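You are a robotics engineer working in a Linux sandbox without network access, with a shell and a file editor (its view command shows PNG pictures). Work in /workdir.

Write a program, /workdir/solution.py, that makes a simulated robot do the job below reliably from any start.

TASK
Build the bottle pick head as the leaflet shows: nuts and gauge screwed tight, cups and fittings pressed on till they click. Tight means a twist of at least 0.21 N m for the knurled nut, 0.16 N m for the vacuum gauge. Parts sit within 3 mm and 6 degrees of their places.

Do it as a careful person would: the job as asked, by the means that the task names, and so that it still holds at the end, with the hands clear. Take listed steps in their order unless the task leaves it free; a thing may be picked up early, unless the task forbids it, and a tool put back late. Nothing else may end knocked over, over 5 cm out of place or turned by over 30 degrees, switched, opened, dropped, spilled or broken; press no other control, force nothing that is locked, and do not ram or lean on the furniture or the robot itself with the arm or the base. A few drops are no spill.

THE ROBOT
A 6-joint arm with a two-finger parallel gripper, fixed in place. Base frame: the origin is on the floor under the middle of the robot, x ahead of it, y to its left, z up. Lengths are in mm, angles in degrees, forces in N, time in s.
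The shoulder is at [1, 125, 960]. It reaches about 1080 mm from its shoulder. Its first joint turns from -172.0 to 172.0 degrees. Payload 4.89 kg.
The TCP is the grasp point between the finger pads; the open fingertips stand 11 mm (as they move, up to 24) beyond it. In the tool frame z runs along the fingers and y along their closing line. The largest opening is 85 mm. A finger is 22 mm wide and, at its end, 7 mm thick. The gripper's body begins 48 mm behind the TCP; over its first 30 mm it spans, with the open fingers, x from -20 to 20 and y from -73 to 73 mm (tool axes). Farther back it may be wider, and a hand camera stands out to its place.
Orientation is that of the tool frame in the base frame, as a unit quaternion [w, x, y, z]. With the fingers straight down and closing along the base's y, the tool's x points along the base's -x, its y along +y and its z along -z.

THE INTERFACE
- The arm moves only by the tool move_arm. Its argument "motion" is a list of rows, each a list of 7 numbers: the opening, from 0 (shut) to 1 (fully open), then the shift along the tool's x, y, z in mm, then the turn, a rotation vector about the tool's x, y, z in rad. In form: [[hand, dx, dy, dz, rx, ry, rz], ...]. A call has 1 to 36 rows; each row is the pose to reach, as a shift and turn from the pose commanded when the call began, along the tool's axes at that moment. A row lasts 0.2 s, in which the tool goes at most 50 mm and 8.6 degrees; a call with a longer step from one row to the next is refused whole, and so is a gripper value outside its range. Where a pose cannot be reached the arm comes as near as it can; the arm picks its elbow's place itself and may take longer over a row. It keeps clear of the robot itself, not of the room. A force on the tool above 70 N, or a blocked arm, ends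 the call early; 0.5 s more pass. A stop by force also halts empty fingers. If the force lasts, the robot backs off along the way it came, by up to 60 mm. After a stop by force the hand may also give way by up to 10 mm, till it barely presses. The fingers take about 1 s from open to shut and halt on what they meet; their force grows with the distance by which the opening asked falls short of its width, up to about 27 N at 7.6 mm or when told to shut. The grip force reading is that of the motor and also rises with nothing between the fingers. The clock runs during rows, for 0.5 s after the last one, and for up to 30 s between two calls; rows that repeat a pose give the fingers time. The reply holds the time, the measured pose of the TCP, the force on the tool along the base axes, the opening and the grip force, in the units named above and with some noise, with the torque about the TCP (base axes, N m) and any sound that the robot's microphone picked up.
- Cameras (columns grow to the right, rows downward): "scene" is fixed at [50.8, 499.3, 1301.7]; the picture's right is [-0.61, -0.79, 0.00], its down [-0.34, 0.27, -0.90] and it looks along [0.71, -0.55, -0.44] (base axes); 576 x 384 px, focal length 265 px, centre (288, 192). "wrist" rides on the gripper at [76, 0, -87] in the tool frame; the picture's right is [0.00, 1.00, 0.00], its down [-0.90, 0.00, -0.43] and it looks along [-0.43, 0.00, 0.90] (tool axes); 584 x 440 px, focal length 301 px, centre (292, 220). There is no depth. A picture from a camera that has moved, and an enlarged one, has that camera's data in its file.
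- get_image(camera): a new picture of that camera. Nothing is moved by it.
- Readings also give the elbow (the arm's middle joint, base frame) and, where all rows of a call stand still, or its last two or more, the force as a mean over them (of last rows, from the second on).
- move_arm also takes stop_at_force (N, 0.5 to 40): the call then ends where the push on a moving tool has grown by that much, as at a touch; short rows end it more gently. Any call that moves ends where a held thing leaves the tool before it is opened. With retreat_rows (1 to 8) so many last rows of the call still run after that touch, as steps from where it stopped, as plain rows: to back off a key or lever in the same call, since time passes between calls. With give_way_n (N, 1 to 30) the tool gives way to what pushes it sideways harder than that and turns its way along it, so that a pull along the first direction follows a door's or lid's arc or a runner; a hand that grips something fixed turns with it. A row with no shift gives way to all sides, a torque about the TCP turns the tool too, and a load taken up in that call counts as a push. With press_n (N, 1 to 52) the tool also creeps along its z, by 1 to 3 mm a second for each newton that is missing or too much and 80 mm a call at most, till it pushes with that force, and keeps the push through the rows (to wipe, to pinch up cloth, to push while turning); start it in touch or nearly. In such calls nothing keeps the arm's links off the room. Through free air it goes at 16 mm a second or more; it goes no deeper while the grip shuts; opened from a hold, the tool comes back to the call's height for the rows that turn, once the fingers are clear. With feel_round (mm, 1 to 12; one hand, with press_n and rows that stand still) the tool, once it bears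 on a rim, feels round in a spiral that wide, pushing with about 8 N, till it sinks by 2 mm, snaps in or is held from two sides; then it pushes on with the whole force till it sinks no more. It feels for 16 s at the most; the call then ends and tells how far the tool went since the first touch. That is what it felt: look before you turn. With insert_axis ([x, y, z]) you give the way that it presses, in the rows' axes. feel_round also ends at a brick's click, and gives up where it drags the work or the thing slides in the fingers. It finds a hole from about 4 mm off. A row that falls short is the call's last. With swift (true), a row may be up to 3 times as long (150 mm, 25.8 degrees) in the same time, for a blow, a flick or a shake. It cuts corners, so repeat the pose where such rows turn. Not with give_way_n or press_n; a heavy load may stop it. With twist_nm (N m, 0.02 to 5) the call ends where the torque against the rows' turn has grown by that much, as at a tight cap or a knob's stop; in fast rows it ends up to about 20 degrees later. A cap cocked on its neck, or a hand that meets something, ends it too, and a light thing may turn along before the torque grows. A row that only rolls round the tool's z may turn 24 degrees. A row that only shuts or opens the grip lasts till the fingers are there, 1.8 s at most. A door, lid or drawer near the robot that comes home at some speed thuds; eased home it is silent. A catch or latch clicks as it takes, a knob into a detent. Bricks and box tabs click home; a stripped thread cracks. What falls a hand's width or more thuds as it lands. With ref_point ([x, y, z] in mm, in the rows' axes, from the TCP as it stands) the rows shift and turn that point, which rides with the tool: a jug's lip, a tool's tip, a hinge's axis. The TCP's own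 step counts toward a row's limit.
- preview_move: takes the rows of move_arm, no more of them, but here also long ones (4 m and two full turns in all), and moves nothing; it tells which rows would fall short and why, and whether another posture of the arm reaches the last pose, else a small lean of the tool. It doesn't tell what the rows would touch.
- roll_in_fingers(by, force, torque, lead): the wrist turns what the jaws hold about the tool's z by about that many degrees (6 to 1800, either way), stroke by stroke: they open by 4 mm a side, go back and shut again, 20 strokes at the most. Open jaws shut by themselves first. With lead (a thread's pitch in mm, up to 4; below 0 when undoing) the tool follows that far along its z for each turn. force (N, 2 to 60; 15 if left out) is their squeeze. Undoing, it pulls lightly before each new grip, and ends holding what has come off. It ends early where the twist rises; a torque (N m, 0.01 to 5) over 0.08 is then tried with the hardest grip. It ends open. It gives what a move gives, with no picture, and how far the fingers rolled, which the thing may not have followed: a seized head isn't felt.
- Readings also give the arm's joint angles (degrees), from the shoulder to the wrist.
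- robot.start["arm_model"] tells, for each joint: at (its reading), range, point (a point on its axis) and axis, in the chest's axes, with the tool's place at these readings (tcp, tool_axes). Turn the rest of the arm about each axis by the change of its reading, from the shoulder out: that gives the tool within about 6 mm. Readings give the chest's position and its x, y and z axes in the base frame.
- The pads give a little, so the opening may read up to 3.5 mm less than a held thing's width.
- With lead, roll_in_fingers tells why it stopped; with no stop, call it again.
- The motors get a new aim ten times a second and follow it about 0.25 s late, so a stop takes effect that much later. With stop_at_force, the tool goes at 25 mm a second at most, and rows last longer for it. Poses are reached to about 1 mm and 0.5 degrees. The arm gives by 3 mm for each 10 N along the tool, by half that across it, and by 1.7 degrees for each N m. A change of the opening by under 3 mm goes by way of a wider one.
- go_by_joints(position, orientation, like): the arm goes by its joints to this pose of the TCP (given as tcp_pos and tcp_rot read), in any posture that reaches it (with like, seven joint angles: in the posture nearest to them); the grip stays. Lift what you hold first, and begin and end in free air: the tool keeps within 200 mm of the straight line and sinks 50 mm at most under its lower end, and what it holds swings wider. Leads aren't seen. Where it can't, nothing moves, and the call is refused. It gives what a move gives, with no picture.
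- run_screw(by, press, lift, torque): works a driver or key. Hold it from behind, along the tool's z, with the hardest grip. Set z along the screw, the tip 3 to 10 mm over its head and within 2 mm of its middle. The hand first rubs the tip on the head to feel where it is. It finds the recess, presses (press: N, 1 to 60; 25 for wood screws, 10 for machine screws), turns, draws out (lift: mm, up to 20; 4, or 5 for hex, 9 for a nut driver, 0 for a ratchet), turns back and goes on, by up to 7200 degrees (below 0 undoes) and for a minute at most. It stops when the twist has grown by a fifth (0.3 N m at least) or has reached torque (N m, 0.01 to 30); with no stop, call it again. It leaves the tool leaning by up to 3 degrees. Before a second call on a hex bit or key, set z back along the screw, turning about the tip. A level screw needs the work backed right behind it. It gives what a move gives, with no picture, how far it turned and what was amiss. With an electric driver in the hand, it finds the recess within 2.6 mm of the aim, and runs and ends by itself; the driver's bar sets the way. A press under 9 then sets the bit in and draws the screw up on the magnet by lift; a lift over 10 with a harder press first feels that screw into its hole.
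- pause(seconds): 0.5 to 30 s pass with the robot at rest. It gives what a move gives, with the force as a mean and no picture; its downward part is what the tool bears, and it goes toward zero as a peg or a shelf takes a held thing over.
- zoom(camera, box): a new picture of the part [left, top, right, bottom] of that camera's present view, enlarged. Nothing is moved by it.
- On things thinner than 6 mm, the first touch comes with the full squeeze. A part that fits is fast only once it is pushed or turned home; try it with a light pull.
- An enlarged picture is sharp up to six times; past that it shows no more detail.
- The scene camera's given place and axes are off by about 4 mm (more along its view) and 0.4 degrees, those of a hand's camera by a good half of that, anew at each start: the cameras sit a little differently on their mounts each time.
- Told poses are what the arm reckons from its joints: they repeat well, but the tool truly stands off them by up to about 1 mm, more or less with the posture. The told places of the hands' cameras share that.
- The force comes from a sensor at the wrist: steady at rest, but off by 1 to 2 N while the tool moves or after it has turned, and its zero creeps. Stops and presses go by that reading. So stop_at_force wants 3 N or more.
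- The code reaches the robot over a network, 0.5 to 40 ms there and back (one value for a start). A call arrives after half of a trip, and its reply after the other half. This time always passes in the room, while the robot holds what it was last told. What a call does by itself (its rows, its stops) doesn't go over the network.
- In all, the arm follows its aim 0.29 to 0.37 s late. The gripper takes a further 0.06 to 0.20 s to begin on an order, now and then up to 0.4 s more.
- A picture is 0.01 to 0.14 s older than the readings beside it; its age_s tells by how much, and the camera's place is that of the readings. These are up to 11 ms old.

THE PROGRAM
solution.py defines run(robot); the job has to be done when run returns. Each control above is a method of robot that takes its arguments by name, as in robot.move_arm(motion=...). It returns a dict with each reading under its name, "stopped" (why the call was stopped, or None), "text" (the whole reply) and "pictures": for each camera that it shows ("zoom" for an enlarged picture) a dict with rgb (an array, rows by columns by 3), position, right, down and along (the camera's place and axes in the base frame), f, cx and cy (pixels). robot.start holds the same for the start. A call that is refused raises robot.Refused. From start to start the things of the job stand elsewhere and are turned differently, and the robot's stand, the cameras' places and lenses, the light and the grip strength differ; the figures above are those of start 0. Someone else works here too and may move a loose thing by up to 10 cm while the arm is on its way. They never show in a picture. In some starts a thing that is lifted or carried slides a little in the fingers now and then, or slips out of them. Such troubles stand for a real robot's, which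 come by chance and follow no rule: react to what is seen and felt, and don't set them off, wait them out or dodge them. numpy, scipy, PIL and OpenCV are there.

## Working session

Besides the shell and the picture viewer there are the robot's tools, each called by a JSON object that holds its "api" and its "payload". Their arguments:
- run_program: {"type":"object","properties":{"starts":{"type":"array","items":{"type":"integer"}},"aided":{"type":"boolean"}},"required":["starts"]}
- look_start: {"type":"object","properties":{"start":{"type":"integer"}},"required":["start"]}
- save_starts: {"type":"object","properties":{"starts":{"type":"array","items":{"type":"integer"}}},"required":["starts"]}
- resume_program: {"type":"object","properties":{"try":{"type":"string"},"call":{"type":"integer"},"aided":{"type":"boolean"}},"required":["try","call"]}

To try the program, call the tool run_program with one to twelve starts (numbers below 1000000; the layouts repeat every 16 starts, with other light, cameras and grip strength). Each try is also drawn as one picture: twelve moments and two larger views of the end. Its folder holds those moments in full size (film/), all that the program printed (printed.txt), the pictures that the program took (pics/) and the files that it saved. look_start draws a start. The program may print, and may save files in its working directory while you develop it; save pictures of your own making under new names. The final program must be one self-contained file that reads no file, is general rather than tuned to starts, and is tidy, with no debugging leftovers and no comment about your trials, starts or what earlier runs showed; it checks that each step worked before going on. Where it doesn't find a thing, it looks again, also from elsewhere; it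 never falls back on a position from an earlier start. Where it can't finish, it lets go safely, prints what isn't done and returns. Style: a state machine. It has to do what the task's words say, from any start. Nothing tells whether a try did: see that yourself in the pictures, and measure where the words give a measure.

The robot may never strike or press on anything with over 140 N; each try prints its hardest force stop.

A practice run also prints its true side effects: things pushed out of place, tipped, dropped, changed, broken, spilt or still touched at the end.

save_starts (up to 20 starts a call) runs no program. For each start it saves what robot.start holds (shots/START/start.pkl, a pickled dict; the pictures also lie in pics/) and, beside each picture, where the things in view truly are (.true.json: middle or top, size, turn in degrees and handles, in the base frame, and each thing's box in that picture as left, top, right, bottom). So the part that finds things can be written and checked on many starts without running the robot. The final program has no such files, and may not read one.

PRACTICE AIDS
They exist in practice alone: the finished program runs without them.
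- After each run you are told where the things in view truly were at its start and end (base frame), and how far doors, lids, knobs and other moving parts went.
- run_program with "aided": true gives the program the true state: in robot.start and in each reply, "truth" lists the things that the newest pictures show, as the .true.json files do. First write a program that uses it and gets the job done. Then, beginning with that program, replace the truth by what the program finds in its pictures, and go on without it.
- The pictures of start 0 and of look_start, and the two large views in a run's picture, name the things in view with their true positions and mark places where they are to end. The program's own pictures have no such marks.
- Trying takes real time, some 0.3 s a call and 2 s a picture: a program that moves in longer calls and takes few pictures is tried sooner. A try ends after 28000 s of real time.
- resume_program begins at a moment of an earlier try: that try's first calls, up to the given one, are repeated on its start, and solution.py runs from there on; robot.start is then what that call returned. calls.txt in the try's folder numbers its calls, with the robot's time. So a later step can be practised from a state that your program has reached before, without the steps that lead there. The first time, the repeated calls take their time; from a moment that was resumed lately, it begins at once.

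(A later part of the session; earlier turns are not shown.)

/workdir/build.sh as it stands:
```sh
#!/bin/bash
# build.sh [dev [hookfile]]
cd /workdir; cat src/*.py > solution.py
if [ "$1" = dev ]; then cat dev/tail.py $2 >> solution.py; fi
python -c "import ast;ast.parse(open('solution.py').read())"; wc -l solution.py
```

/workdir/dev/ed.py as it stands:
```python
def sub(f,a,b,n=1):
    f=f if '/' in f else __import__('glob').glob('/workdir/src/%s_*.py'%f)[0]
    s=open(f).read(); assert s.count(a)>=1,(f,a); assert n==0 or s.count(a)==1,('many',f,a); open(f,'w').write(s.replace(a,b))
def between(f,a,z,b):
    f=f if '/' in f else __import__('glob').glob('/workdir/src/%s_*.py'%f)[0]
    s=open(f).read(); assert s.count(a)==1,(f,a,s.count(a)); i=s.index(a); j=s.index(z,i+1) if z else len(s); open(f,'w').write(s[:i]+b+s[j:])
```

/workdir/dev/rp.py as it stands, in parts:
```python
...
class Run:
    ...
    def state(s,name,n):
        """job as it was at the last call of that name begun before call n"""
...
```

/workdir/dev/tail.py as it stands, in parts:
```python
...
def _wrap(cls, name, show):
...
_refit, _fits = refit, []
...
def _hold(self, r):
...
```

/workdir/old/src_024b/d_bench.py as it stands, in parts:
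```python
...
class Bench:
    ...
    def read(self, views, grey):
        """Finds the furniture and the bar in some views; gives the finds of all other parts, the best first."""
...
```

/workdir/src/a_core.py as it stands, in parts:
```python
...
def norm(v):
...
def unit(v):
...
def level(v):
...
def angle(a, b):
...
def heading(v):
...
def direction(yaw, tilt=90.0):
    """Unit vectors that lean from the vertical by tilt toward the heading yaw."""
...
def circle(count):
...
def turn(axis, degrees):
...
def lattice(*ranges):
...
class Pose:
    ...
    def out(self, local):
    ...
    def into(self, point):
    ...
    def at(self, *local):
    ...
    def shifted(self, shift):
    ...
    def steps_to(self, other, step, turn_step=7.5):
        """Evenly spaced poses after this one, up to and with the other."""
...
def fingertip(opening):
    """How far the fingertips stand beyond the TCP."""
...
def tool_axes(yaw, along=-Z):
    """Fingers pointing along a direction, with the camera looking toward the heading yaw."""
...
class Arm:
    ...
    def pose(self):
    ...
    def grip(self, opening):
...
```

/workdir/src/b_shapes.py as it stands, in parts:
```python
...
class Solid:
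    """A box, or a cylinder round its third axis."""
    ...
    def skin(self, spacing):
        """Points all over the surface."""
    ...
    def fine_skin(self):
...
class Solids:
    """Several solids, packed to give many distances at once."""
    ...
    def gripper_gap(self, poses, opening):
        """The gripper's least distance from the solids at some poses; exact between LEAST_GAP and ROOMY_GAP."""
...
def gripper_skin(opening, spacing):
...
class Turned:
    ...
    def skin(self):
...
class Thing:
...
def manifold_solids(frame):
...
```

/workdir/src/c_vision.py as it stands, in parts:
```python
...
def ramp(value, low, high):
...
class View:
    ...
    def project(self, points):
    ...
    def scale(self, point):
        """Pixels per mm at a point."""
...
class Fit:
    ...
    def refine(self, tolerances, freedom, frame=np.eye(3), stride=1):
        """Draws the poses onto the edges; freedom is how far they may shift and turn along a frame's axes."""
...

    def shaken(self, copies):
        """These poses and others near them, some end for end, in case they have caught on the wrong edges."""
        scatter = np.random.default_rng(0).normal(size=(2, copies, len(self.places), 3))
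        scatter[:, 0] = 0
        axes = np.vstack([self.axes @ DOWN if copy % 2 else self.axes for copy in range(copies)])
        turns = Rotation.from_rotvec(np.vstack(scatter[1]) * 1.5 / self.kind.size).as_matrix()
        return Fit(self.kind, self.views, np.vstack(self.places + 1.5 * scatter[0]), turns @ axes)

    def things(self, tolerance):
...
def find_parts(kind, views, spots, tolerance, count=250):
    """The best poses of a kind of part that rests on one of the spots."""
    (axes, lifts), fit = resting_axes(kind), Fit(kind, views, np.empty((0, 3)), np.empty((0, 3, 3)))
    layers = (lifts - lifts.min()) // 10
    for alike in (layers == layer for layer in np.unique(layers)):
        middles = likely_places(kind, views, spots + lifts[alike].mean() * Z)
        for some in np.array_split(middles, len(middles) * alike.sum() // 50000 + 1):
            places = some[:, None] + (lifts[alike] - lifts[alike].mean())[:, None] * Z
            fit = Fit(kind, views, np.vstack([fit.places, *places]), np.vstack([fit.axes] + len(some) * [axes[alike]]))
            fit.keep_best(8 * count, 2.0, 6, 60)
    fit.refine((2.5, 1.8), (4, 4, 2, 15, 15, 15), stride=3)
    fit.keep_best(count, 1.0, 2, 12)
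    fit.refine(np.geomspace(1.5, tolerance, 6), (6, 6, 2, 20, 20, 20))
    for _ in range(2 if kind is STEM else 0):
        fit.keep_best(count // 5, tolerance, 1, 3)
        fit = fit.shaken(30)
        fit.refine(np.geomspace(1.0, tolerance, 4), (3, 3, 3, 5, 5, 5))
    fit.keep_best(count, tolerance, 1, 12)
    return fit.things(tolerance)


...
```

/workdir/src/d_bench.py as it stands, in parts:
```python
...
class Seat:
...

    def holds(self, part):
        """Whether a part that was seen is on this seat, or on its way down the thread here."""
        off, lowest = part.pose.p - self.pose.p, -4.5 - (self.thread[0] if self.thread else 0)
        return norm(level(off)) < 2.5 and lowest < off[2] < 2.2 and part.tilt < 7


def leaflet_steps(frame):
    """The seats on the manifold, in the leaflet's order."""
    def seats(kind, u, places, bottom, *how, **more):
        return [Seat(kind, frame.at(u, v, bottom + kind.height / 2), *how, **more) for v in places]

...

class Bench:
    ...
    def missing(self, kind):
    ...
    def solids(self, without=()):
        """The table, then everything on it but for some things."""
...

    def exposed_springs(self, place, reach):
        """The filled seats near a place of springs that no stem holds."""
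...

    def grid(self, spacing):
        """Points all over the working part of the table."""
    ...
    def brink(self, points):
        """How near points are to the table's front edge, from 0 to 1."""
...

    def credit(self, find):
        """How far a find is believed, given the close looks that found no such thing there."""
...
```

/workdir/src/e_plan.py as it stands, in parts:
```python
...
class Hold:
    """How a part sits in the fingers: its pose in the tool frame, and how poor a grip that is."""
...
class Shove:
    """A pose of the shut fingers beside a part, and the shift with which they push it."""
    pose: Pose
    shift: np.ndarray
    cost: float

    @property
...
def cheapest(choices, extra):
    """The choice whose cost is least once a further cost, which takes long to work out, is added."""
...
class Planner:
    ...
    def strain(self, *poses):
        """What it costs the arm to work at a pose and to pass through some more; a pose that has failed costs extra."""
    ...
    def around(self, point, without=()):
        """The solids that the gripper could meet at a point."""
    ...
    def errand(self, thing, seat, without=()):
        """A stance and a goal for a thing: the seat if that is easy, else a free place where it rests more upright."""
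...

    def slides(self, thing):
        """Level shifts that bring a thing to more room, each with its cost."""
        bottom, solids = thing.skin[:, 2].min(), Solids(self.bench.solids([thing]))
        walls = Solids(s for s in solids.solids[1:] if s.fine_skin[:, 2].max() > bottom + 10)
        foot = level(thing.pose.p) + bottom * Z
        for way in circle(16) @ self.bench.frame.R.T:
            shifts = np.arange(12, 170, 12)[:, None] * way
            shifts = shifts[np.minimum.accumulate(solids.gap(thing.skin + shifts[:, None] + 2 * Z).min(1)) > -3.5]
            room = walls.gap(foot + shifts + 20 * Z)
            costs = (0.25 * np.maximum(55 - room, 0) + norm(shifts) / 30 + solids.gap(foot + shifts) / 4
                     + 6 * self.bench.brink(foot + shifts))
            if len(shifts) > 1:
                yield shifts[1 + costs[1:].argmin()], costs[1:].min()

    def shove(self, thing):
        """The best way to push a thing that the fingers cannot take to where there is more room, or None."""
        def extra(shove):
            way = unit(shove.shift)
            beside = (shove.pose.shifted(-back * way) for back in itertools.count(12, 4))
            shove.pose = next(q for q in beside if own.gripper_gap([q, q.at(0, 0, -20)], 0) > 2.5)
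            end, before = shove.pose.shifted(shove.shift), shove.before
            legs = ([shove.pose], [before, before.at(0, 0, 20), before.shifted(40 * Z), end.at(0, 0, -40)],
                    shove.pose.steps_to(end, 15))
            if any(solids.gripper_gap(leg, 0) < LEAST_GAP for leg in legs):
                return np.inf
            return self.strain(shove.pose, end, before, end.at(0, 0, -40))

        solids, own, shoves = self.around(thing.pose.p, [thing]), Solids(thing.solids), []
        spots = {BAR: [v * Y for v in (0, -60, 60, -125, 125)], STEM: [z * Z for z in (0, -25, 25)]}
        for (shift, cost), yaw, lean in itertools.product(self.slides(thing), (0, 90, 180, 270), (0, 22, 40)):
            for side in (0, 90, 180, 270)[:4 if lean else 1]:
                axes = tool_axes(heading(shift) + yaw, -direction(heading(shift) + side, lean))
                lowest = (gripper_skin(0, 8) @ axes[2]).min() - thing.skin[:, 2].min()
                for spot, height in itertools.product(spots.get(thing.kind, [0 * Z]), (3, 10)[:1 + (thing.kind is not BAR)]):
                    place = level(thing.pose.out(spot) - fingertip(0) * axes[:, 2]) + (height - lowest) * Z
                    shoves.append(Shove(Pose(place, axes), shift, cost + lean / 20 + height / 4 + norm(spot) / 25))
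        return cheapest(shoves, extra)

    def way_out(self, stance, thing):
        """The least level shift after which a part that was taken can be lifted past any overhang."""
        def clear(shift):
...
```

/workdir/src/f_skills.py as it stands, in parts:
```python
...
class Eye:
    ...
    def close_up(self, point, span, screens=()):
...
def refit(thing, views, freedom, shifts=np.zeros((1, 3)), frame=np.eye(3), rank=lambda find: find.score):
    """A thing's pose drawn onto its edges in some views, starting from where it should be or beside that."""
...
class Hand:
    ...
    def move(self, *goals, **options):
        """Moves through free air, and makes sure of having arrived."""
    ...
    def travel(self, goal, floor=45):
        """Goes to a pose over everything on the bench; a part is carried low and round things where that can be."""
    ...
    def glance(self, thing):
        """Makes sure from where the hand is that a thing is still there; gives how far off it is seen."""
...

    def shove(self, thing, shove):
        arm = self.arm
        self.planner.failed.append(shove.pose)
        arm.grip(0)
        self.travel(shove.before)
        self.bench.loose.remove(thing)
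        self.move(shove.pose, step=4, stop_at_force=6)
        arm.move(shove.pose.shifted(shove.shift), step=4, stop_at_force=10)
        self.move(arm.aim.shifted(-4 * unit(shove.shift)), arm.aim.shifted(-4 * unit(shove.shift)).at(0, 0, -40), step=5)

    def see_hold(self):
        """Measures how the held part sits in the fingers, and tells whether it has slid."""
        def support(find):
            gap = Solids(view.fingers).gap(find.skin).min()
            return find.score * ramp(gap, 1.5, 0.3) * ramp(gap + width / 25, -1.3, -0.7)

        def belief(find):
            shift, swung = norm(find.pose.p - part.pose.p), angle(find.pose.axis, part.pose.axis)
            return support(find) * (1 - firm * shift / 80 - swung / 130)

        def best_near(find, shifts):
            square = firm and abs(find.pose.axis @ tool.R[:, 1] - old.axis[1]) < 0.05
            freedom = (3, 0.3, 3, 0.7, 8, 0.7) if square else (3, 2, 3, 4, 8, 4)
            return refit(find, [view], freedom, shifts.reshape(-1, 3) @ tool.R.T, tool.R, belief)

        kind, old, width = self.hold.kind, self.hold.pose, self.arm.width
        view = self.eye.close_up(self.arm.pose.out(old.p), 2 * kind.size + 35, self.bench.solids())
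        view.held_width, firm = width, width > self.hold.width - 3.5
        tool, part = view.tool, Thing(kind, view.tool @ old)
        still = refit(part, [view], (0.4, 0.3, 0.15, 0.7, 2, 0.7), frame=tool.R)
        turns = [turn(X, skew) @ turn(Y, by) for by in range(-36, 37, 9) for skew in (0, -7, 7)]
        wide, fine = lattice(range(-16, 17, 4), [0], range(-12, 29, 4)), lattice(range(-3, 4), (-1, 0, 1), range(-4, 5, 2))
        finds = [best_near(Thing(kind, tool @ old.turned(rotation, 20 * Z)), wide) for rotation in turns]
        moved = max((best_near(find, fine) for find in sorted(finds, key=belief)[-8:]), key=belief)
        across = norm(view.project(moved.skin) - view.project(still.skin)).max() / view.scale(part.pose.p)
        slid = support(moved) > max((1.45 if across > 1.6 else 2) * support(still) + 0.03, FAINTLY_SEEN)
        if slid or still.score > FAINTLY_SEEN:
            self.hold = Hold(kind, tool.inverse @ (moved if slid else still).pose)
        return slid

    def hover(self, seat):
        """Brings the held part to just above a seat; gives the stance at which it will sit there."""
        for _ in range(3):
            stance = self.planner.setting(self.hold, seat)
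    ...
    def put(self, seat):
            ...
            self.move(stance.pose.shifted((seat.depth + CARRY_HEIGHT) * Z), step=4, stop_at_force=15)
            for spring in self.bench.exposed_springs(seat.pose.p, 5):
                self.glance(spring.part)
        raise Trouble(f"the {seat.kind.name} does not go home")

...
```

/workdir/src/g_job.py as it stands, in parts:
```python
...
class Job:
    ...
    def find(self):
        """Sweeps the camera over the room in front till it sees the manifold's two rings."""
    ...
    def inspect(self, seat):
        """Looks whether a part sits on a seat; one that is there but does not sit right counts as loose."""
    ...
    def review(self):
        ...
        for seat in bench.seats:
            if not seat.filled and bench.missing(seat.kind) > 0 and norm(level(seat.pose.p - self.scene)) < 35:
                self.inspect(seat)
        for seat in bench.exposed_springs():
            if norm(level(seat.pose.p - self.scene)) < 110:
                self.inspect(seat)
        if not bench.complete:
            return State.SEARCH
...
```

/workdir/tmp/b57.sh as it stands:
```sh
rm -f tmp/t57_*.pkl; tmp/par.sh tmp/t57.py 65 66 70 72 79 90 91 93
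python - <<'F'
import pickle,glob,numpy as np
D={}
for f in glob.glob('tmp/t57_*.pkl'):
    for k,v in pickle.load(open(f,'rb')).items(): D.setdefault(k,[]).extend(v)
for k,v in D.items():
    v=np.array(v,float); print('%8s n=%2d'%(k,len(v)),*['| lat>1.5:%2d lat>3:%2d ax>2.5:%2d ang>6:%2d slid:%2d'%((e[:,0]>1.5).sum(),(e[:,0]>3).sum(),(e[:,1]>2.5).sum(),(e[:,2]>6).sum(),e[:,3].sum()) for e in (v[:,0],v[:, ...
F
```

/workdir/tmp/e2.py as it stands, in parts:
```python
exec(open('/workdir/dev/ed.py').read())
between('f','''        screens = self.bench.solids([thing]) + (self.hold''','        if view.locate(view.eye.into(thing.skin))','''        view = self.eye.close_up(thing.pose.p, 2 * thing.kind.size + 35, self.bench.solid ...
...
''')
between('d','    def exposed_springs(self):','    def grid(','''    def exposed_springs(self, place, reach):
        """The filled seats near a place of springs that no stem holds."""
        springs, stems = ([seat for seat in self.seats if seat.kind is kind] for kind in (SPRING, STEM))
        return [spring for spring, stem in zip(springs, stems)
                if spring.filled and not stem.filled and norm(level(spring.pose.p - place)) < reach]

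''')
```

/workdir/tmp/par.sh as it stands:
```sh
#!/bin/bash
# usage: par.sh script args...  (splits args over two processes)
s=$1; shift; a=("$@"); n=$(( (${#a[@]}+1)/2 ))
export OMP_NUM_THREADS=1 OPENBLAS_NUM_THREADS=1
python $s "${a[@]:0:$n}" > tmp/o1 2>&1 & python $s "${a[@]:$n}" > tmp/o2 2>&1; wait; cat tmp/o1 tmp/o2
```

View /workdir/tmp/m.png

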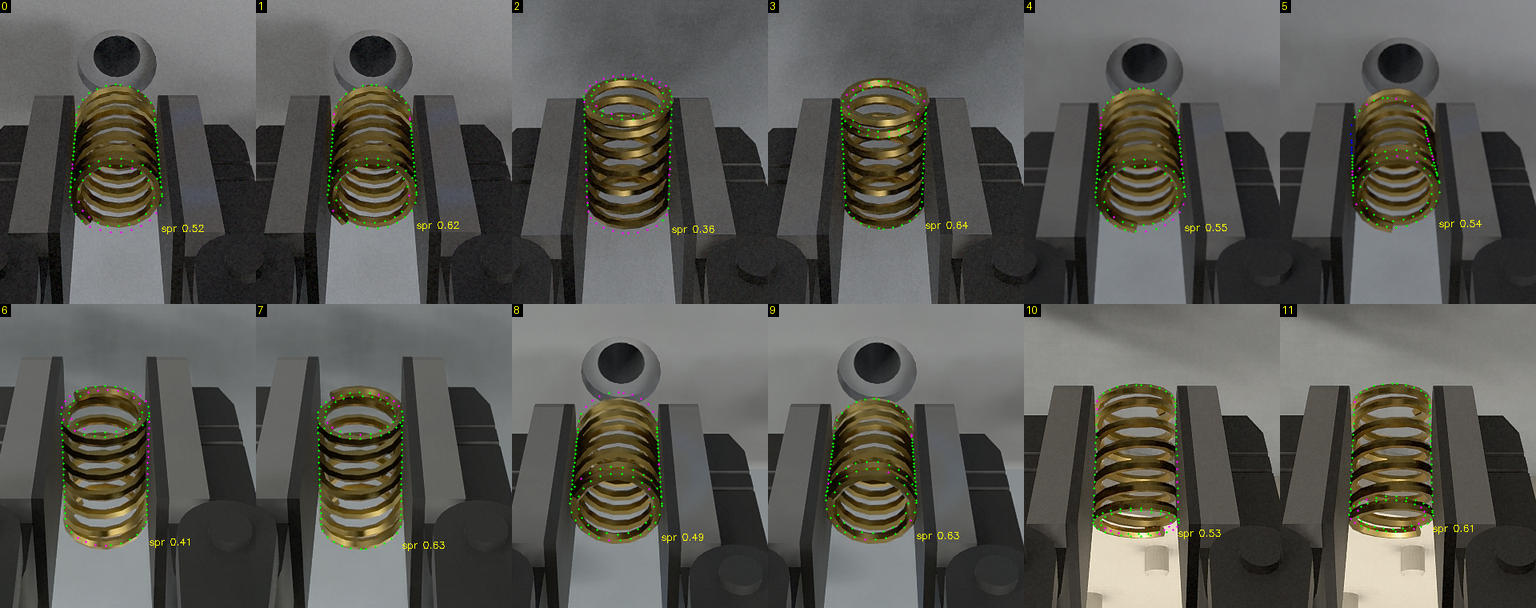

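```bash
cd /workdir && cat > tmp/e3.py <<'E'
exec(open('/workdir/dev/ed.py').read())
between('f','    def see_hold(self):','    def hover(self','''    def see_hold(self):
        """Measures how the held part sits in the fingers, and tells whether it has slid."""
        def support(find):
            gap = fingers.gap(find.skin).min()
            return find.score * ramp(gap, 1.5, 0.3) * ramp(gap + width / 25, -1.3, -0.7)

        def belief(find):
            shift, swung = norm(find.pose.p - part.pose.p), angle(find.pose.axis, part.pose.axis)
            return support(find) * (1 - firm * shift / 120 - swung / 130)

        def best_of(fit):
            fit.refine(np.geomspace(2, 0.25, 8), (4, 1.5, 4, 3, 8, 3), tool.R)
            return max(fit.things(0.25), key=belief)

        kind, old, width = self.hold.kind, self.hold.pose, self.arm.width
        view = self.eye.close_up(self.arm.pose.out(old.p), 2 * kind.size + 35, self.bench.solids())
        view.held_width, firm = width, width > self.hold.width - 3.5
        tool, part, fingers = view.tool, Thing(kind, view.tool @ old), Solids(view.fingers)
        still = refit(part, [view], (0.4, 0.3, 0.15, 0.7, 2, 0.7), frame=tool.R)
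        shifts = lattice(range(-16, 17, 4), [0], range(-12, 29, 4)).reshape(-1, 3) @ tool.R.T
        turned = [tool @ old.turned(turn(X, skew) @ turn(Y, by), 20 * Z) for by in range(-36, 37, 9) for skew in (0, -7, 7)]
        finds = [best_of(Fit(kind, [view], pose.p + shifts, [pose.R] * len(shifts))) for pose in turned]
        for count in (10, 4, 2):
            poses = [find.pose for find in sorted(finds, key=belief)[-count:]]
            finds = [best_of(Fit(kind, [view], [pose.p], [pose.R]).shaken(120, 3)) for pose in poses]
        moved = max(finds, key=belief)
        across = norm(view.project(moved.skin) - view.project(still.skin)).max() / view.scale(part.pose.p)
        slid = support(moved) > max((1.45 if across > 1.6 else 2) * support(still) + 0.03, FAINTLY_SEEN)
        if slid or still.score > FAINTLY_SEEN:
            self.hold = Hold(kind, tool.inverse @ (moved if slid else still).pose)
        return slid

''')
sub('c','def shaken(self, copies):','def shaken(self, copies, by):')
sub('c','np.vstack(scatter[1]) * 1.5 / self.kind.size','np.vstack(scatter[1]) * by / self.kind.size')
sub('c','self.places + 1.5 * scatter[0]','self.places + by * scatter[0]')
sub('c','fit.shaken(30)','fit.shaken(30, 1.5)')
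E
python tmp/e3.py; bash tmp/b57.sh; tmp/par.sh tmp/t54.py 85 103 105 112 126
```

```text
205s
226s
  sleeve n=16 | lat>1.5: 0 lat>3: 0 ax>2.5: 0 ang>6: 0 slid:16 | lat>1.5: 0 lat>3: 0 ax>2.5: 0 ang>6: 0 slid: 0
  spring n=20 | lat>1.5:14 lat>3: 6 ax>2.5:10 ang>6: 7 slid:18 | lat>1.5: 2 lat>3: 1 ax>2.5: 1 ang>6: 2 slid: 2
    stem n=18 | lat>1.5: 0 lat>3: 0 ax>2.5: 2 ang>6: 0 slid:18 | lat>1.5: 0 lat>3: 0 ax>2.5: 0 ang>6: 0 slid: 0
     nut n=17 | lat>1.5: 0 lat>3: 0 ax>2.5: 0 ang>6: 0 slid:17 | lat>1.5: 0 lat>3: 0 ax>2.5: 0 ang>6: 0 slid: 0
     cup n=31 | lat>1.5: 2 lat>3: 0 ax>2.5: 1 ang>6: 0 slid:31 | lat>1.5: 1 lat>3: 0 ax>2.5: 0 ang>6: 0 slid: 2
 fitting n=18 | lat>1.5: 3 lat>3: 1 ax>2.5: 0 ang>6: 0 slid:17 | lat>1.5: 0 lat>3: 0 ax>2.5: 0 ang>6: 0 slid: 0
   gauge n= 9 | lat>1.5: 1 lat>3: 0 ax>2.5: 1 ang>6: 0 slid: 9 | lat>1.5: 0 lat>3: 0 ax>2.5: 0 ang>6: 0 slid: 0
85 322 stem w 7.6 true change [-3.  2. 20.] 0->6 SLID err [-1. -1.  1.] 1 
85 326 stem w 7.6 true change [-7.  2. 20.] 0->10 SLID err [-2. -1.  1.] 1 
85 328 stem w 7.6 true change [-11.  -0.  19.] 0->16 SLID err [-1. -1.  0.] -0 
85 330 stem w 7.6 true change [-6.  0.  5.] 0->8 SLID err [ 1. -1.  0.] 0 
85 339 stem w 7.6 true change [-9.  0.  2.] 0->7 SLID err [ 2.  0. -8.] 2 <<<
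85 792 cup w 31.9 true change [-5. -1.  0.] 1->18 SLID err [-1. -1.  0.] -0 
85 892 cup w 31.9 true change [-0. -1. -4.] 0->1 SLID err [-1. -1.  1.] -0 
103 138 sleeve w 18.4 true change [ 10.  -0. -11.] 0->2 SLID err [ 1. -0. -2.] -2 
105 625 stem w 12.0 true change [3. 1. 1.] 0->2 SLID err [ 1.  0. -1.] -0 
105 627 stem w 12.0 true change [-5.  2.  9.] 0->2 SLID err [ 1.  1. -1.] 0 
105 633 stem w 12.0 true change [-6.  2. 10.] 0->1 SLID err [-0.  1. -0.] 0 
58
112 542 bar w 27.5 true change [ 1. -1. -4.] 0->7 SLID err [ 0. -1.  1.] 1 
126 336 stem w 12.0 true change [-0.  7. 12.] 0->10 SLID err [ 6.  8. 25.] -5 <<<
126 338 stem w 12.0 true change [-0.  7. 13.] 0->10 SLID err [-1.  1.  1.] -0 
126 345 stem w 12.0 true change [-1.  5. 11.] 0->7 SLID err [-2.  1.  0.] 0 
126 351 stem w 12.0 true change [ 3.  5. 12.] 0->9 SLID err [-1.  2.  2.] -0 <<<
126 358 stem w 11.6 true change [14.  0.  8.] 0->26 SLID err [ 0.  1. -1.] -0 
126 398 stem w 11.6 true change [ 1. -1.  0.] 0->9 SLID err [-1. -1. -3.] -0 <<<
126 406 stem w 11.6 true change [-3.  0. -4.] 0->5 SLID err [-3. -1.  1.] 1 <<<
126 440 stem w 11.6 true change [ 1. -1. -0.] 0->5 SLID err [-1. -1.  1.] -0 
126 455 stem w 11.6 true change [-3. -1.  2.] 0->5 SLID err [-0. -0.  1.] 0 
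126 490 stem w 11.6 true change [-2. -1. -0.] 0->7 SLID err [ 1. -1. -0.] 0 
126 499 stem w 11.6 true change [-3.  1.  0.] 0->4 SLID err [-1.  1.  1.] 0 
126 507 stem w 11.6 true change [-1.  1.  3.] 0->7 SLID err [-2.  1.  1.] -1 <<<
126 541 stem w 11.6 true change [-2.  1. -2.] 0->3 SLID err [ 1.  1. -3.] 0 <<<
126 554 stem w 11.6 true change [ 2.  1. -1.] 0->8 SLID err [-2.  1. -1.] -1 
126 640 spring w 15.3 true change [ 1. -1.  0.] 90->60  err [ 2. -1.  0.] 30 <<<
55
```

```bash
cd /workdir && cat > tmp/e4.py <<'E'
exec(open('/workdir/dev/ed.py').read())
sub('g','''        for seat in bench.exposed_springs():
            if norm(level(seat.pose.p - self.scene)) < 110:
                self.inspect(seat)
''','''        for seat in bench.exposed_springs():
            if seat.within(110, self.scene) or seat.within(5, self.seat.pose.p):
                self.inspect(seat)
''')
sub('g',"bench.missing(seat.kind) > 0 and norm(level(seat.pose.p - self.scene)) < 35:","bench.missing(seat.kind) > 0 and seat.within(35, self.scene):")
between('d','    def exposed_springs(self','    def grid(','''    def exposed_springs(self):
        """The filled seats of springs that no stem holds in place."""
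        springs, stems = ([seat for seat in self.seats if seat.kind is kind] for kind in (SPRING, STEM))
        return [spring for spring, stem in zip(springs, stems) if spring.filled and not stem.filled]

''')
sub('f','''            for spring in self.bench.exposed_springs(seat.pose.p, 5):
                self.glance(spring.part)
''','''            for spring in self.bench.exposed_springs():
                if spring.within(5, seat.pose.p):
                    self.glance(spring.part)
''')
sub('d','''    def holds(self, part):''','''    def within(self, reach, place):
        return norm(level(place - self.pose.p)) < reach

    def holds(self, part):''')
between('d','        off, lowest = part.pose.p - self.pose.p','\n\ndef leaflet_steps','''        lowest = -4.5 - (self.thread[0] if self.thread else 0)
        return self.within(2.5, part.pose.p) and lowest < part.pose.p[2] - self.pose.p[2] < 2.2 and part.tilt < 7
''')
# drag
sub('e','''    """A pose of the shut fingers beside a part, and the shift with which they push it."""
    pose: Pose
    shift: np.ndarray
    cost: float
''','''    """A pose of the shut fingers beside a part or on top of it, and the shift with which they push or drag it."""
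    pose: Pose
    shift: np.ndarray
    cost: float
    on_top: bool = False
''')
between('e','    def slides(self, thing):','    def way_out(self','''    def slides(self, thing):
        """Level shifts that bring a thing to more room, each with its cost; loose things may be pushed along."""
        bench, bottom = self.bench, thing.skin[:, 2].min()
        solids, foot = Solids(bench.solids([thing])), level(thing.pose.p) + bottom * Z
        fixed = [solid for name, piece in bench.furniture.items() for solid in piece if name != "rest"]
        walls = Solids(s for s in fixed + [s for part in bench.fitted for s in part.solids] if s.fine_skin[:, 2].max() > bottom + 5)
        for way in circle(16) @ bench.frame.R.T:
            shifts = np.arange(12, 170, 12)[:, None] * way
            free, alone = (np.minimum.accumulate(some.gap(thing.skin + shifts[:, None] + 3 * Z).min(1)) > -2.8
                           for some in (walls, solids))
            costs = (0.25 * np.maximum(58 - walls.gap(foot + shifts + 25 * Z), 0) + norm(shifts) / 30
                     + solids.gap(foot + shifts) / 4 + 6 * bench.brink(foot + shifts) + 0.4 * np.cumsum(~alone) ** 2)
            if free[1]:
                yield shifts[1 + costs[free][1:].argmin()], costs[free][1:].min()

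    def shoves(self, thing, shift, cost):
        """Ways to hold the shut fingers for moving a thing by a shift."""
        spots = {BAR: np.outer((0, -52, 52, -115, 115), Y), STEM: np.outer((0, -25, 25), Z)}.get(thing.kind, [0 * Z])
        leans = [(0, 0), *itertools.product((22, 40), (0, 90, 180, 270))]
        for spot, yaw, (lean, side) in itertools.product(spots, (0, 90, 180, 270), leans):
            axes = tool_axes(heading(shift) + yaw, -direction(heading(shift) + side, lean))
            tips = Pose(level(thing.pose.out(spot) - fingertip(0) * axes[:, 2]) - (gripper_skin(0, 8) @ axes[2]).min() * Z, axes)
            price = cost + lean / 20 + norm(spot) / 25
            for height in (3,) if thing.kind is BAR else (3, 10):
                yield Shove(tips.shifted((thing.skin[:, 2].min() + height) * Z), shift, price + height / 4)
            if thing.kind is BAR and thing.tilt < 20:
                yield Shove(tips.shifted((thing.pose.out(spot)[2] + 11) * Z), shift, price + lean / 10, on_top=True)

    def shove(self, thing):
        """The best way to move a thing that the fingers cannot take to where there is more room, or None."""
        def extra(shove):
            if not shove.on_top:
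                beside = (shove.pose.shifted(-back * unit(shove.shift)) for back in itertools.count(12, 4))
                shove.pose = next(q for q in beside if own.gripper_gap([q, q.at(0, 0, -20)], 0) > 2.5)
            end, before = shove.pose.shifted(shove.shift), shove.before
            legs = ([shove.pose], [before, before.at(0, 0, 20), before.shifted(40 * Z), end.at(0, 0, -40)],
                    shove.pose.steps_to(end, 15))
            if any(solids.gripper_gap(leg, 0) < LEAST_GAP for leg in legs):
                return np.inf
            return self.strain(shove.pose, end, before, end.at(0, 0, -40))

        solids, own = self.around(thing.pose.p, [thing]), Solids(thing.solids)
        return cheapest((shove for slide in self.slides(thing) for shove in self.shoves(thing, *slide)), extra)

''')
between('f','    def shove(self, thing, shove):','    def see_hold(self','''    def shove(self, thing, shove):
        arm, end = self.arm, shove.pose.shifted(shove.shift)
        self.planner.failed.append(shove.pose)
        arm.grip(0)
        self.travel(shove.before)
        self.bench.loose.remove(thing)
        self.move(shove.pose, step=4, stop_at_force=6)
        if shove.on_top:
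            arm.move(*[shove.pose] * 6, end, step=3, press_n=8)
        else:
            arm.move(end, step=4, stop_at_force=10)
        self.bench.push_rest(thing, level(arm.pose.p - shove.pose.p))
        clear = arm.aim.shifted(-4 * unit(shove.shift)).at(0, 0, -4)
        self.move(clear, clear.at(0, 0, -36), step=5)

''')
sub('d','''    def credit(self, find):''','''    def push_rest(self, thing, shift):
        """Moves the bar's rest, which lies loose, along with a thing that is shifted against it."""
        rest, trail = self.furniture.get("rest"), thing.skin + np.linspace(0, shift, 20)[:, None] + 3 * Z
        if rest:
            pushed = np.minimum.accumulate(Solids(rest).gap(trail).min(1)) < -1.5
            self.furniture["rest"] = [Solid(solid.pose.shifted(pushed.mean() * shift), solid.half) for solid in rest]

    def credit(self, find):''')
E
python tmp/e4.py; cat > tmp/t58.py <<'E'
exec(open('/workdir/dev/rp.py').read())
for s,n in (('runs/027_start115',332),(126,886),(121,0)):
    R=Run(s)
    if not n: n=int([l for l in open(R.dir+'/log.txt') if 'SHOVE None' in l][0].split()[1][1:])
    job,a,k=R.state('Job.plan',n); B=job.bench; B.furniture['manifold']=manifold_solids(B.frame); P=job.planner; t=job.thing; print(s,n,B.frame.into(t.pose.p),t.tilt,t.pose.R[:,1]@B.frame.R)
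    for _ in range(4):
        pl=P.errand(t,job.seat) or P.errand(t,job.seat,[o for o in B.loose if o is not t])
        if pl: print('   plan',pl[0].cost,pl[0].hold.pose.p,pl[1] is job.seat); break
        t0=time.time(); sh=P.shove(t); print('   ',sh and (sh.shift@B.frame.R,sh.on_top,sh.cost,B.frame.into(sh.pose.p)),'%.0fs'%(time.time()-t0))
        if not sh: break
        B.push_rest(t,sh.shift); print('    rest',B.frame.into(B.furniture['rest'][2].pose.p)); B.loose.remove(t); t=Thing(BAR,t.pose.shifted(sh.shift)); B.loose.append(t)
E
python tmp/t58.py
```

```text
runs/027_start115 332 [-57.59  -1.24 -47.79] 0.35582713371012437 [-0.07  1.   -0.  ]
    (array([-33.94,  33.94,   0.  ]), True, np.float64(3.8248448398570334), array([-57.59,  -1.24, -12.41])) 0s
    rest [-135.23   20.58  -49.64]
   plan 9.426973027096523 [ 0.    0.   21.89] True
126 886 [-70.27   4.54 -47.69] 0.033892936423201195 [-0.02  1.    0.  ]
    (array([-22.17,   9.18,   0.  ]), True, np.float64(5.197178029794916), array([-69.2 , -47.45, -12.32])) 1s
    rest [-129.17    9.34  -49.71]
   plan 12.292899447368193 [12.    0.   21.89] True
121 501 [-64.    23.13 -48.09] 0.2059917807763364 [0.02 1.   0.  ]
    (array([-24.,   0.,   0.]), True, np.float64(4.493254042926835), array([-64.  ,  23.13, -12.71])) 1s
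    rest [-138.39   85.58  -49.93]
   plan 10.564568771259399 [ 0.    0.   21.89] True
```

```bash
cd /workdir && python - <<'E'
exec(open('/workdir/dev/ed.py').read())
sub('e','0.4 * np.cumsum(~alone) ** 2)','0.2 * np.cumsum(~alone) ** 3)')
E
time tmp/par.sh tmp/t22.py $(seq 0 239) > tmp/o22; grep -cE "SEAT" tmp/o22; grep -E "SHOVE|FAIL|LOOP|Error" tmp/o22 | sed 's/\. / /g; s/  */ /g' | cut -c1-210
```

```text
Still running in the background as job /tmp/bash_jobs.1000/36be217754f7 (pid 24585).
```

```bash
cat /tmp/bash_jobs.1000/36be217754f7/stdout
```

```text
221
12 knurled nut [ 73 -105 14.] tilt 90 ax 83: (clear) SHOVE[ -0 -120.]/22/14(2s) SEAT/45/6 9s
21 cup stem [ 29 185 -42.] tilt 96 ax 26: (clear) SHOVE[108 0.]/0/5(0s) 90/6/7 SEAT/45/14 6s
24 cup stem [ 38 187 -43.] tilt 84 ax -155: (clear) SHOVE[108 0.]/0/5(0s) 0/28/18 SEAT/0/1 5s
30 coil spring [-64 208 -45.] tilt 90 ax -93: (clear) SHOVE[ -0 -72.]/40/12(1s) 90/0/16 0/60/22 SEAT/0/2 15s
35 coil spring [ 6 201 -45.] tilt 90 ax -45: (clear) SHOVE[24 0.]/0/13(0s) (clear) FAIL 15s
45 blue air fitting [42 5 54.] tilt 180 ax -134: (clear) FAIL 14s
54 cup stem [ 70 156 9.] tilt 84 ax 171: (clear) SHOVE[ 51 122.]/0/8(0s) 90/9/17 SEAT/45/14 5s
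56 cup stem [117 320 -42.] tilt 96 ax 85: (clear) SHOVE[ -0 -132.]/22/11(3s) 90/9/7 SEAT/45/14 9s
58 keeper bar [ -1 -45 4.] tilt 0 ax 173: (clear) SHOVE[-17 17.]/0/1(1s) SEAT/0/10 1s
61 cup stem [ 74 103 9.] tilt 84 ax 172: (clear) SHOVE[-89 37.]/0/5(0s) SEAT/39/5 5s
63 cup stem [ 60 120 10.] tilt 96 ax -141: (clear) SHOVE[-22 -9.]/0/11(1s) SEAT/51/22 5s
74 coil spring [ 85 182 -45.] tilt 90 ax -171: (clear) SHOVE[-24 0.]/0/12(1s) (clear) FAIL 18s
87 knurled nut [ 76 -74 -37.] tilt 180 ax 68: (clear) FAIL 9s
97 coil spring [ 32 155 -44.] tilt 90 ax -91: (clear) FAIL 7s
98 cup stem [ 51 194 -43.] tilt 84 ax -149: (clear) SHOVE[96 0.]/0/4(0s) 0/28/18 SEAT/0/1 4s
99 vacuum gauge [100 13 -38.] tilt 54 ax -68: (clear) SHOVE[ -0 -24.]/22/12(2s) (clear) SHOVE[ -0 -24.]/22/12(1s) (clear) FAIL 57s
102 cup stem [ 72 118 9.] tilt 84 ax 167: (clear) SHOVE[-84 0.]/0/5(1s) SEAT/39/5 5s
105 coil spring [ 85 -113 -45.] tilt 90 ax 29: (clear) SHOVE[-22 9.]/22/18(1s) (clear) FAIL 16s
115 knurled nut [ 68 -111 14.] tilt 90 ax 54: (clear) SHOVE[ -0 -24.]/40/17(2s) (clear) FAIL 18s
119 cup stem [33 69 10.] tilt 96 ax -36: (clear) SHOVE[-44 -18.]/22/5(1s) 90/9/7 SEAT/45/14 7s
120 cup stem [ 85 201 -42.] tilt 96 ax 12: (clear) SHOVE[84 0.]/0/5(0s) 90/9/7 SEAT/45/14 5s
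121 coil spring [ 97 94 -44.] tilt 90 ax -30: (clear) SHOVE[ 41 -100.]/22/7(0s) 90/0/6 0/60/23 SEAT/0/2 15s
127 keeper bar [18 16 4.] tilt 0 ax -163: (clear) SHOVE[-36 0.]/0/1(1s) SEAT/0/9 1s
138 knurled nut [ 32 -97 7.] tilt 180 ax -147: (clear) SHOVE[ -0 -24.]/40/17(1s) (clear) SHOVE[ 9 22.]/40/17(1s) (clear) FAIL 37s
141 cup stem [ 95 121 -42.] tilt 96 ax -140: (clear) SHOVE[-0 24.]/0/12(1s) (clear) SHOVE[-17 -17.]/0/16(3s) (clear) SHOVE[-22 -9.]/0/17(2s) (clear) FAIL 19s
149 cup stem [ 58 188 -42.] tilt 96 ax -8: (clear) SHOVE[96 -0.]/0/4(0s) 90/9/7 SEAT/45/14 6s
167 suction cup [ 92 -129 -38.] tilt 58 ax 136: (clear) FAIL 13s
169 blue air fitting [ 20 -40 9.] tilt 90 ax 29: (clear) SHOVE[ -0 -24.]/22/13(1s) 90/15/19 SEAT/45/13 22s
185 coil spring [ 39 164 -44.] tilt 90 ax 65: (clear) FAIL 10s
191 coil spring [ 85 103 -44.] tilt 90 ax -68: (clear) FAIL 8s
195 coil spring [-138 42 -44.] tilt 90 ax 60: (clear) SHOVE[24 0.]/0/6(0s) (clear) FAIL 14s
198 cup stem [ 55 169 -42.] tilt 96 ax -176: (clear) FAIL 6s
205 keeper bar [-50 32 -48.] tilt 0 ax -90: (clear) SHOVE[-44 18.]/0/4(0s) SEAT/15/22 1s
210 coil spring [ 72 165 -45.] tilt 90 ax -156: (clear) FAIL 9s
211 coil spring [ 8 188 -26.] tilt 90 ax -47: (clear) SHOVE[36 0.]/0/11(0s) 0/60/25 SEAT/0/2 12s
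222 cup stem [ 90 98 -42.] tilt 96 ax 140: (clear) SHOVE[42 42.]/22/7(1s) (clear) 90/9/7 SEAT/45/14 7s
227 cup stem [ 79 123 -42.] tilt 96 ax 120: (clear) SHOVE[ -0 -24.]/22/17(3s) (clear) SHOVE[-17 17.]/22/18(2s) (clear) FAIL 16s
229 keeper bar [16 6 4.] tilt 0 ax 171: (clear) SHOVE[-33 14.]/0/1(0s) SEAT/0/9 1s
232 knurled nut [65 3 7.] tilt 180 ax 100: (clear) FAIL 11s
239 suction cup [ 276 -348 -38.] tilt 58 ax 45: (clear) FAIL 9s
```

```bash
cd /workdir && SRC=/workdir/old/src_0930 tmp/par.sh tmp/t22.py $(grep FAIL tmp/o22 | cut -d' ' -f1) | sed 's/\. / /g; s/  */ /g; s/(clear)//g' | cut -c1-230
```

```text
35 coil spring [ 6 201 -45.] tilt 90 ax -45:  SHOVE[24 0.]/0/13(1s)  FAIL 19s
45 blue air fitting [42 5 54.] tilt 180 ax -134:  FAIL 17s
74 coil spring [ 85 182 -45.] tilt 90 ax -171:  SHOVE[-24 0.]/0/11(1s)  FAIL 18s
87 knurled nut [ 76 -74 -37.] tilt 180 ax 68:  FAIL 10s
97 coil spring [ 32 155 -44.] tilt 90 ax -91:  FAIL 9s
99 vacuum gauge [100 13 -38.] tilt 54 ax -68:  SHOVE[ -0 -24.]/22/10(1s)  SHOVE[ -0 -24.]/22/10(1s)  FAIL 52s
105 coil spring [ 85 -113 -45.] tilt 90 ax 29:  SHOVE[-22 9.]/22/16(1s)  FAIL 21s
115 knurled nut [ 68 -111 14.] tilt 90 ax 54:  SHOVE[ -0 -24.]/40/15(1s)  FAIL 14s
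138 knurled nut [ 32 -97 7.] tilt 180 ax -147:  SHOVE[ 0 24.]/40/15(1s) 90/60/21 SEAT/45/8 18s
141 cup stem [ 95 121 -42.] tilt 96 ax -140:  SHOVE[-0 24.]/0/11(1s)  SHOVE[-22 -9.]/0/15(3s)  SHOVE[-22 -9.]/0/16(2s)  FAIL 18s
167 suction cup [ 92 -129 -38.] tilt 58 ax 136:  SHOVE[ 0 24.]/22/12(1s)  SHOVE[ -0 -24.]/40/13(1s)  SHOVE[ 0 24.]/22/12(1s)  SHOVE[ -0 -24.]/40/13(1s)  SHOVE[ 0 24.]/22/12(1s) LOOP 74s
185 coil spring [ 39 164 -44.] tilt 90 ax 65:  FAIL 9s
191 coil spring [ 85 103 -44.] tilt 90 ax -68:  FAIL 8s
195 coil spring [-138 42 -44.] tilt 90 ax 60:  SHOVE[ -0 -24.]/22/20(1s)  SHOVE[ -0 -24.]/22/20(1s)  SHOVE[ -0 -24.]/22/20(1s)  SHOVE[ 0 24.]/22/20(1s)  SHOVE[ -0 -24.]/22/20(1s) LOOP 36s
198 cup stem [ 55 169 -42.] tilt 96 ax -176:  FAIL 6s
210 coil spring [ 72 165 -45.] tilt 90 ax -156:  FAIL 9s
227 cup stem [ 79 123 -42.] tilt 96 ax 120:  SHOVE[-22 9.]/0/16(3s)  FAIL 13s
232 knurled nut [65 3 7.] tilt 180 ax 100:  FAIL 12s
239 suction cup [ 276 -348 -38.] tilt 58 ax 45:  FAIL 13s
```

```bash
cd /workdir && python - <<'E'
exec(open('/workdir/dev/ed.py').read())
between('dev/tail.py','def _hold(self, r):','_wrap(Hand, \'examine\'','''def _hold(self, r):
    return '   hold slid=%s %s slant %.1f | still s%.2f' % (r, self.hold.pose.p, self.hold.slant, _fits[-1].score)
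''')
E
(cat dev/hook_drop.py; echo '_PDROP = {0: 0.5, SLEEVE: 0.2, SPRING: 0.1, STEM: 0, BAR: 0, CUP: 0.3}; _NDROP = {}; _STOP = None') > tmp/h.py; ./build.sh dev tmp/h.py; cp -r src old/src_1000
```

```text
2178 solution.py
```

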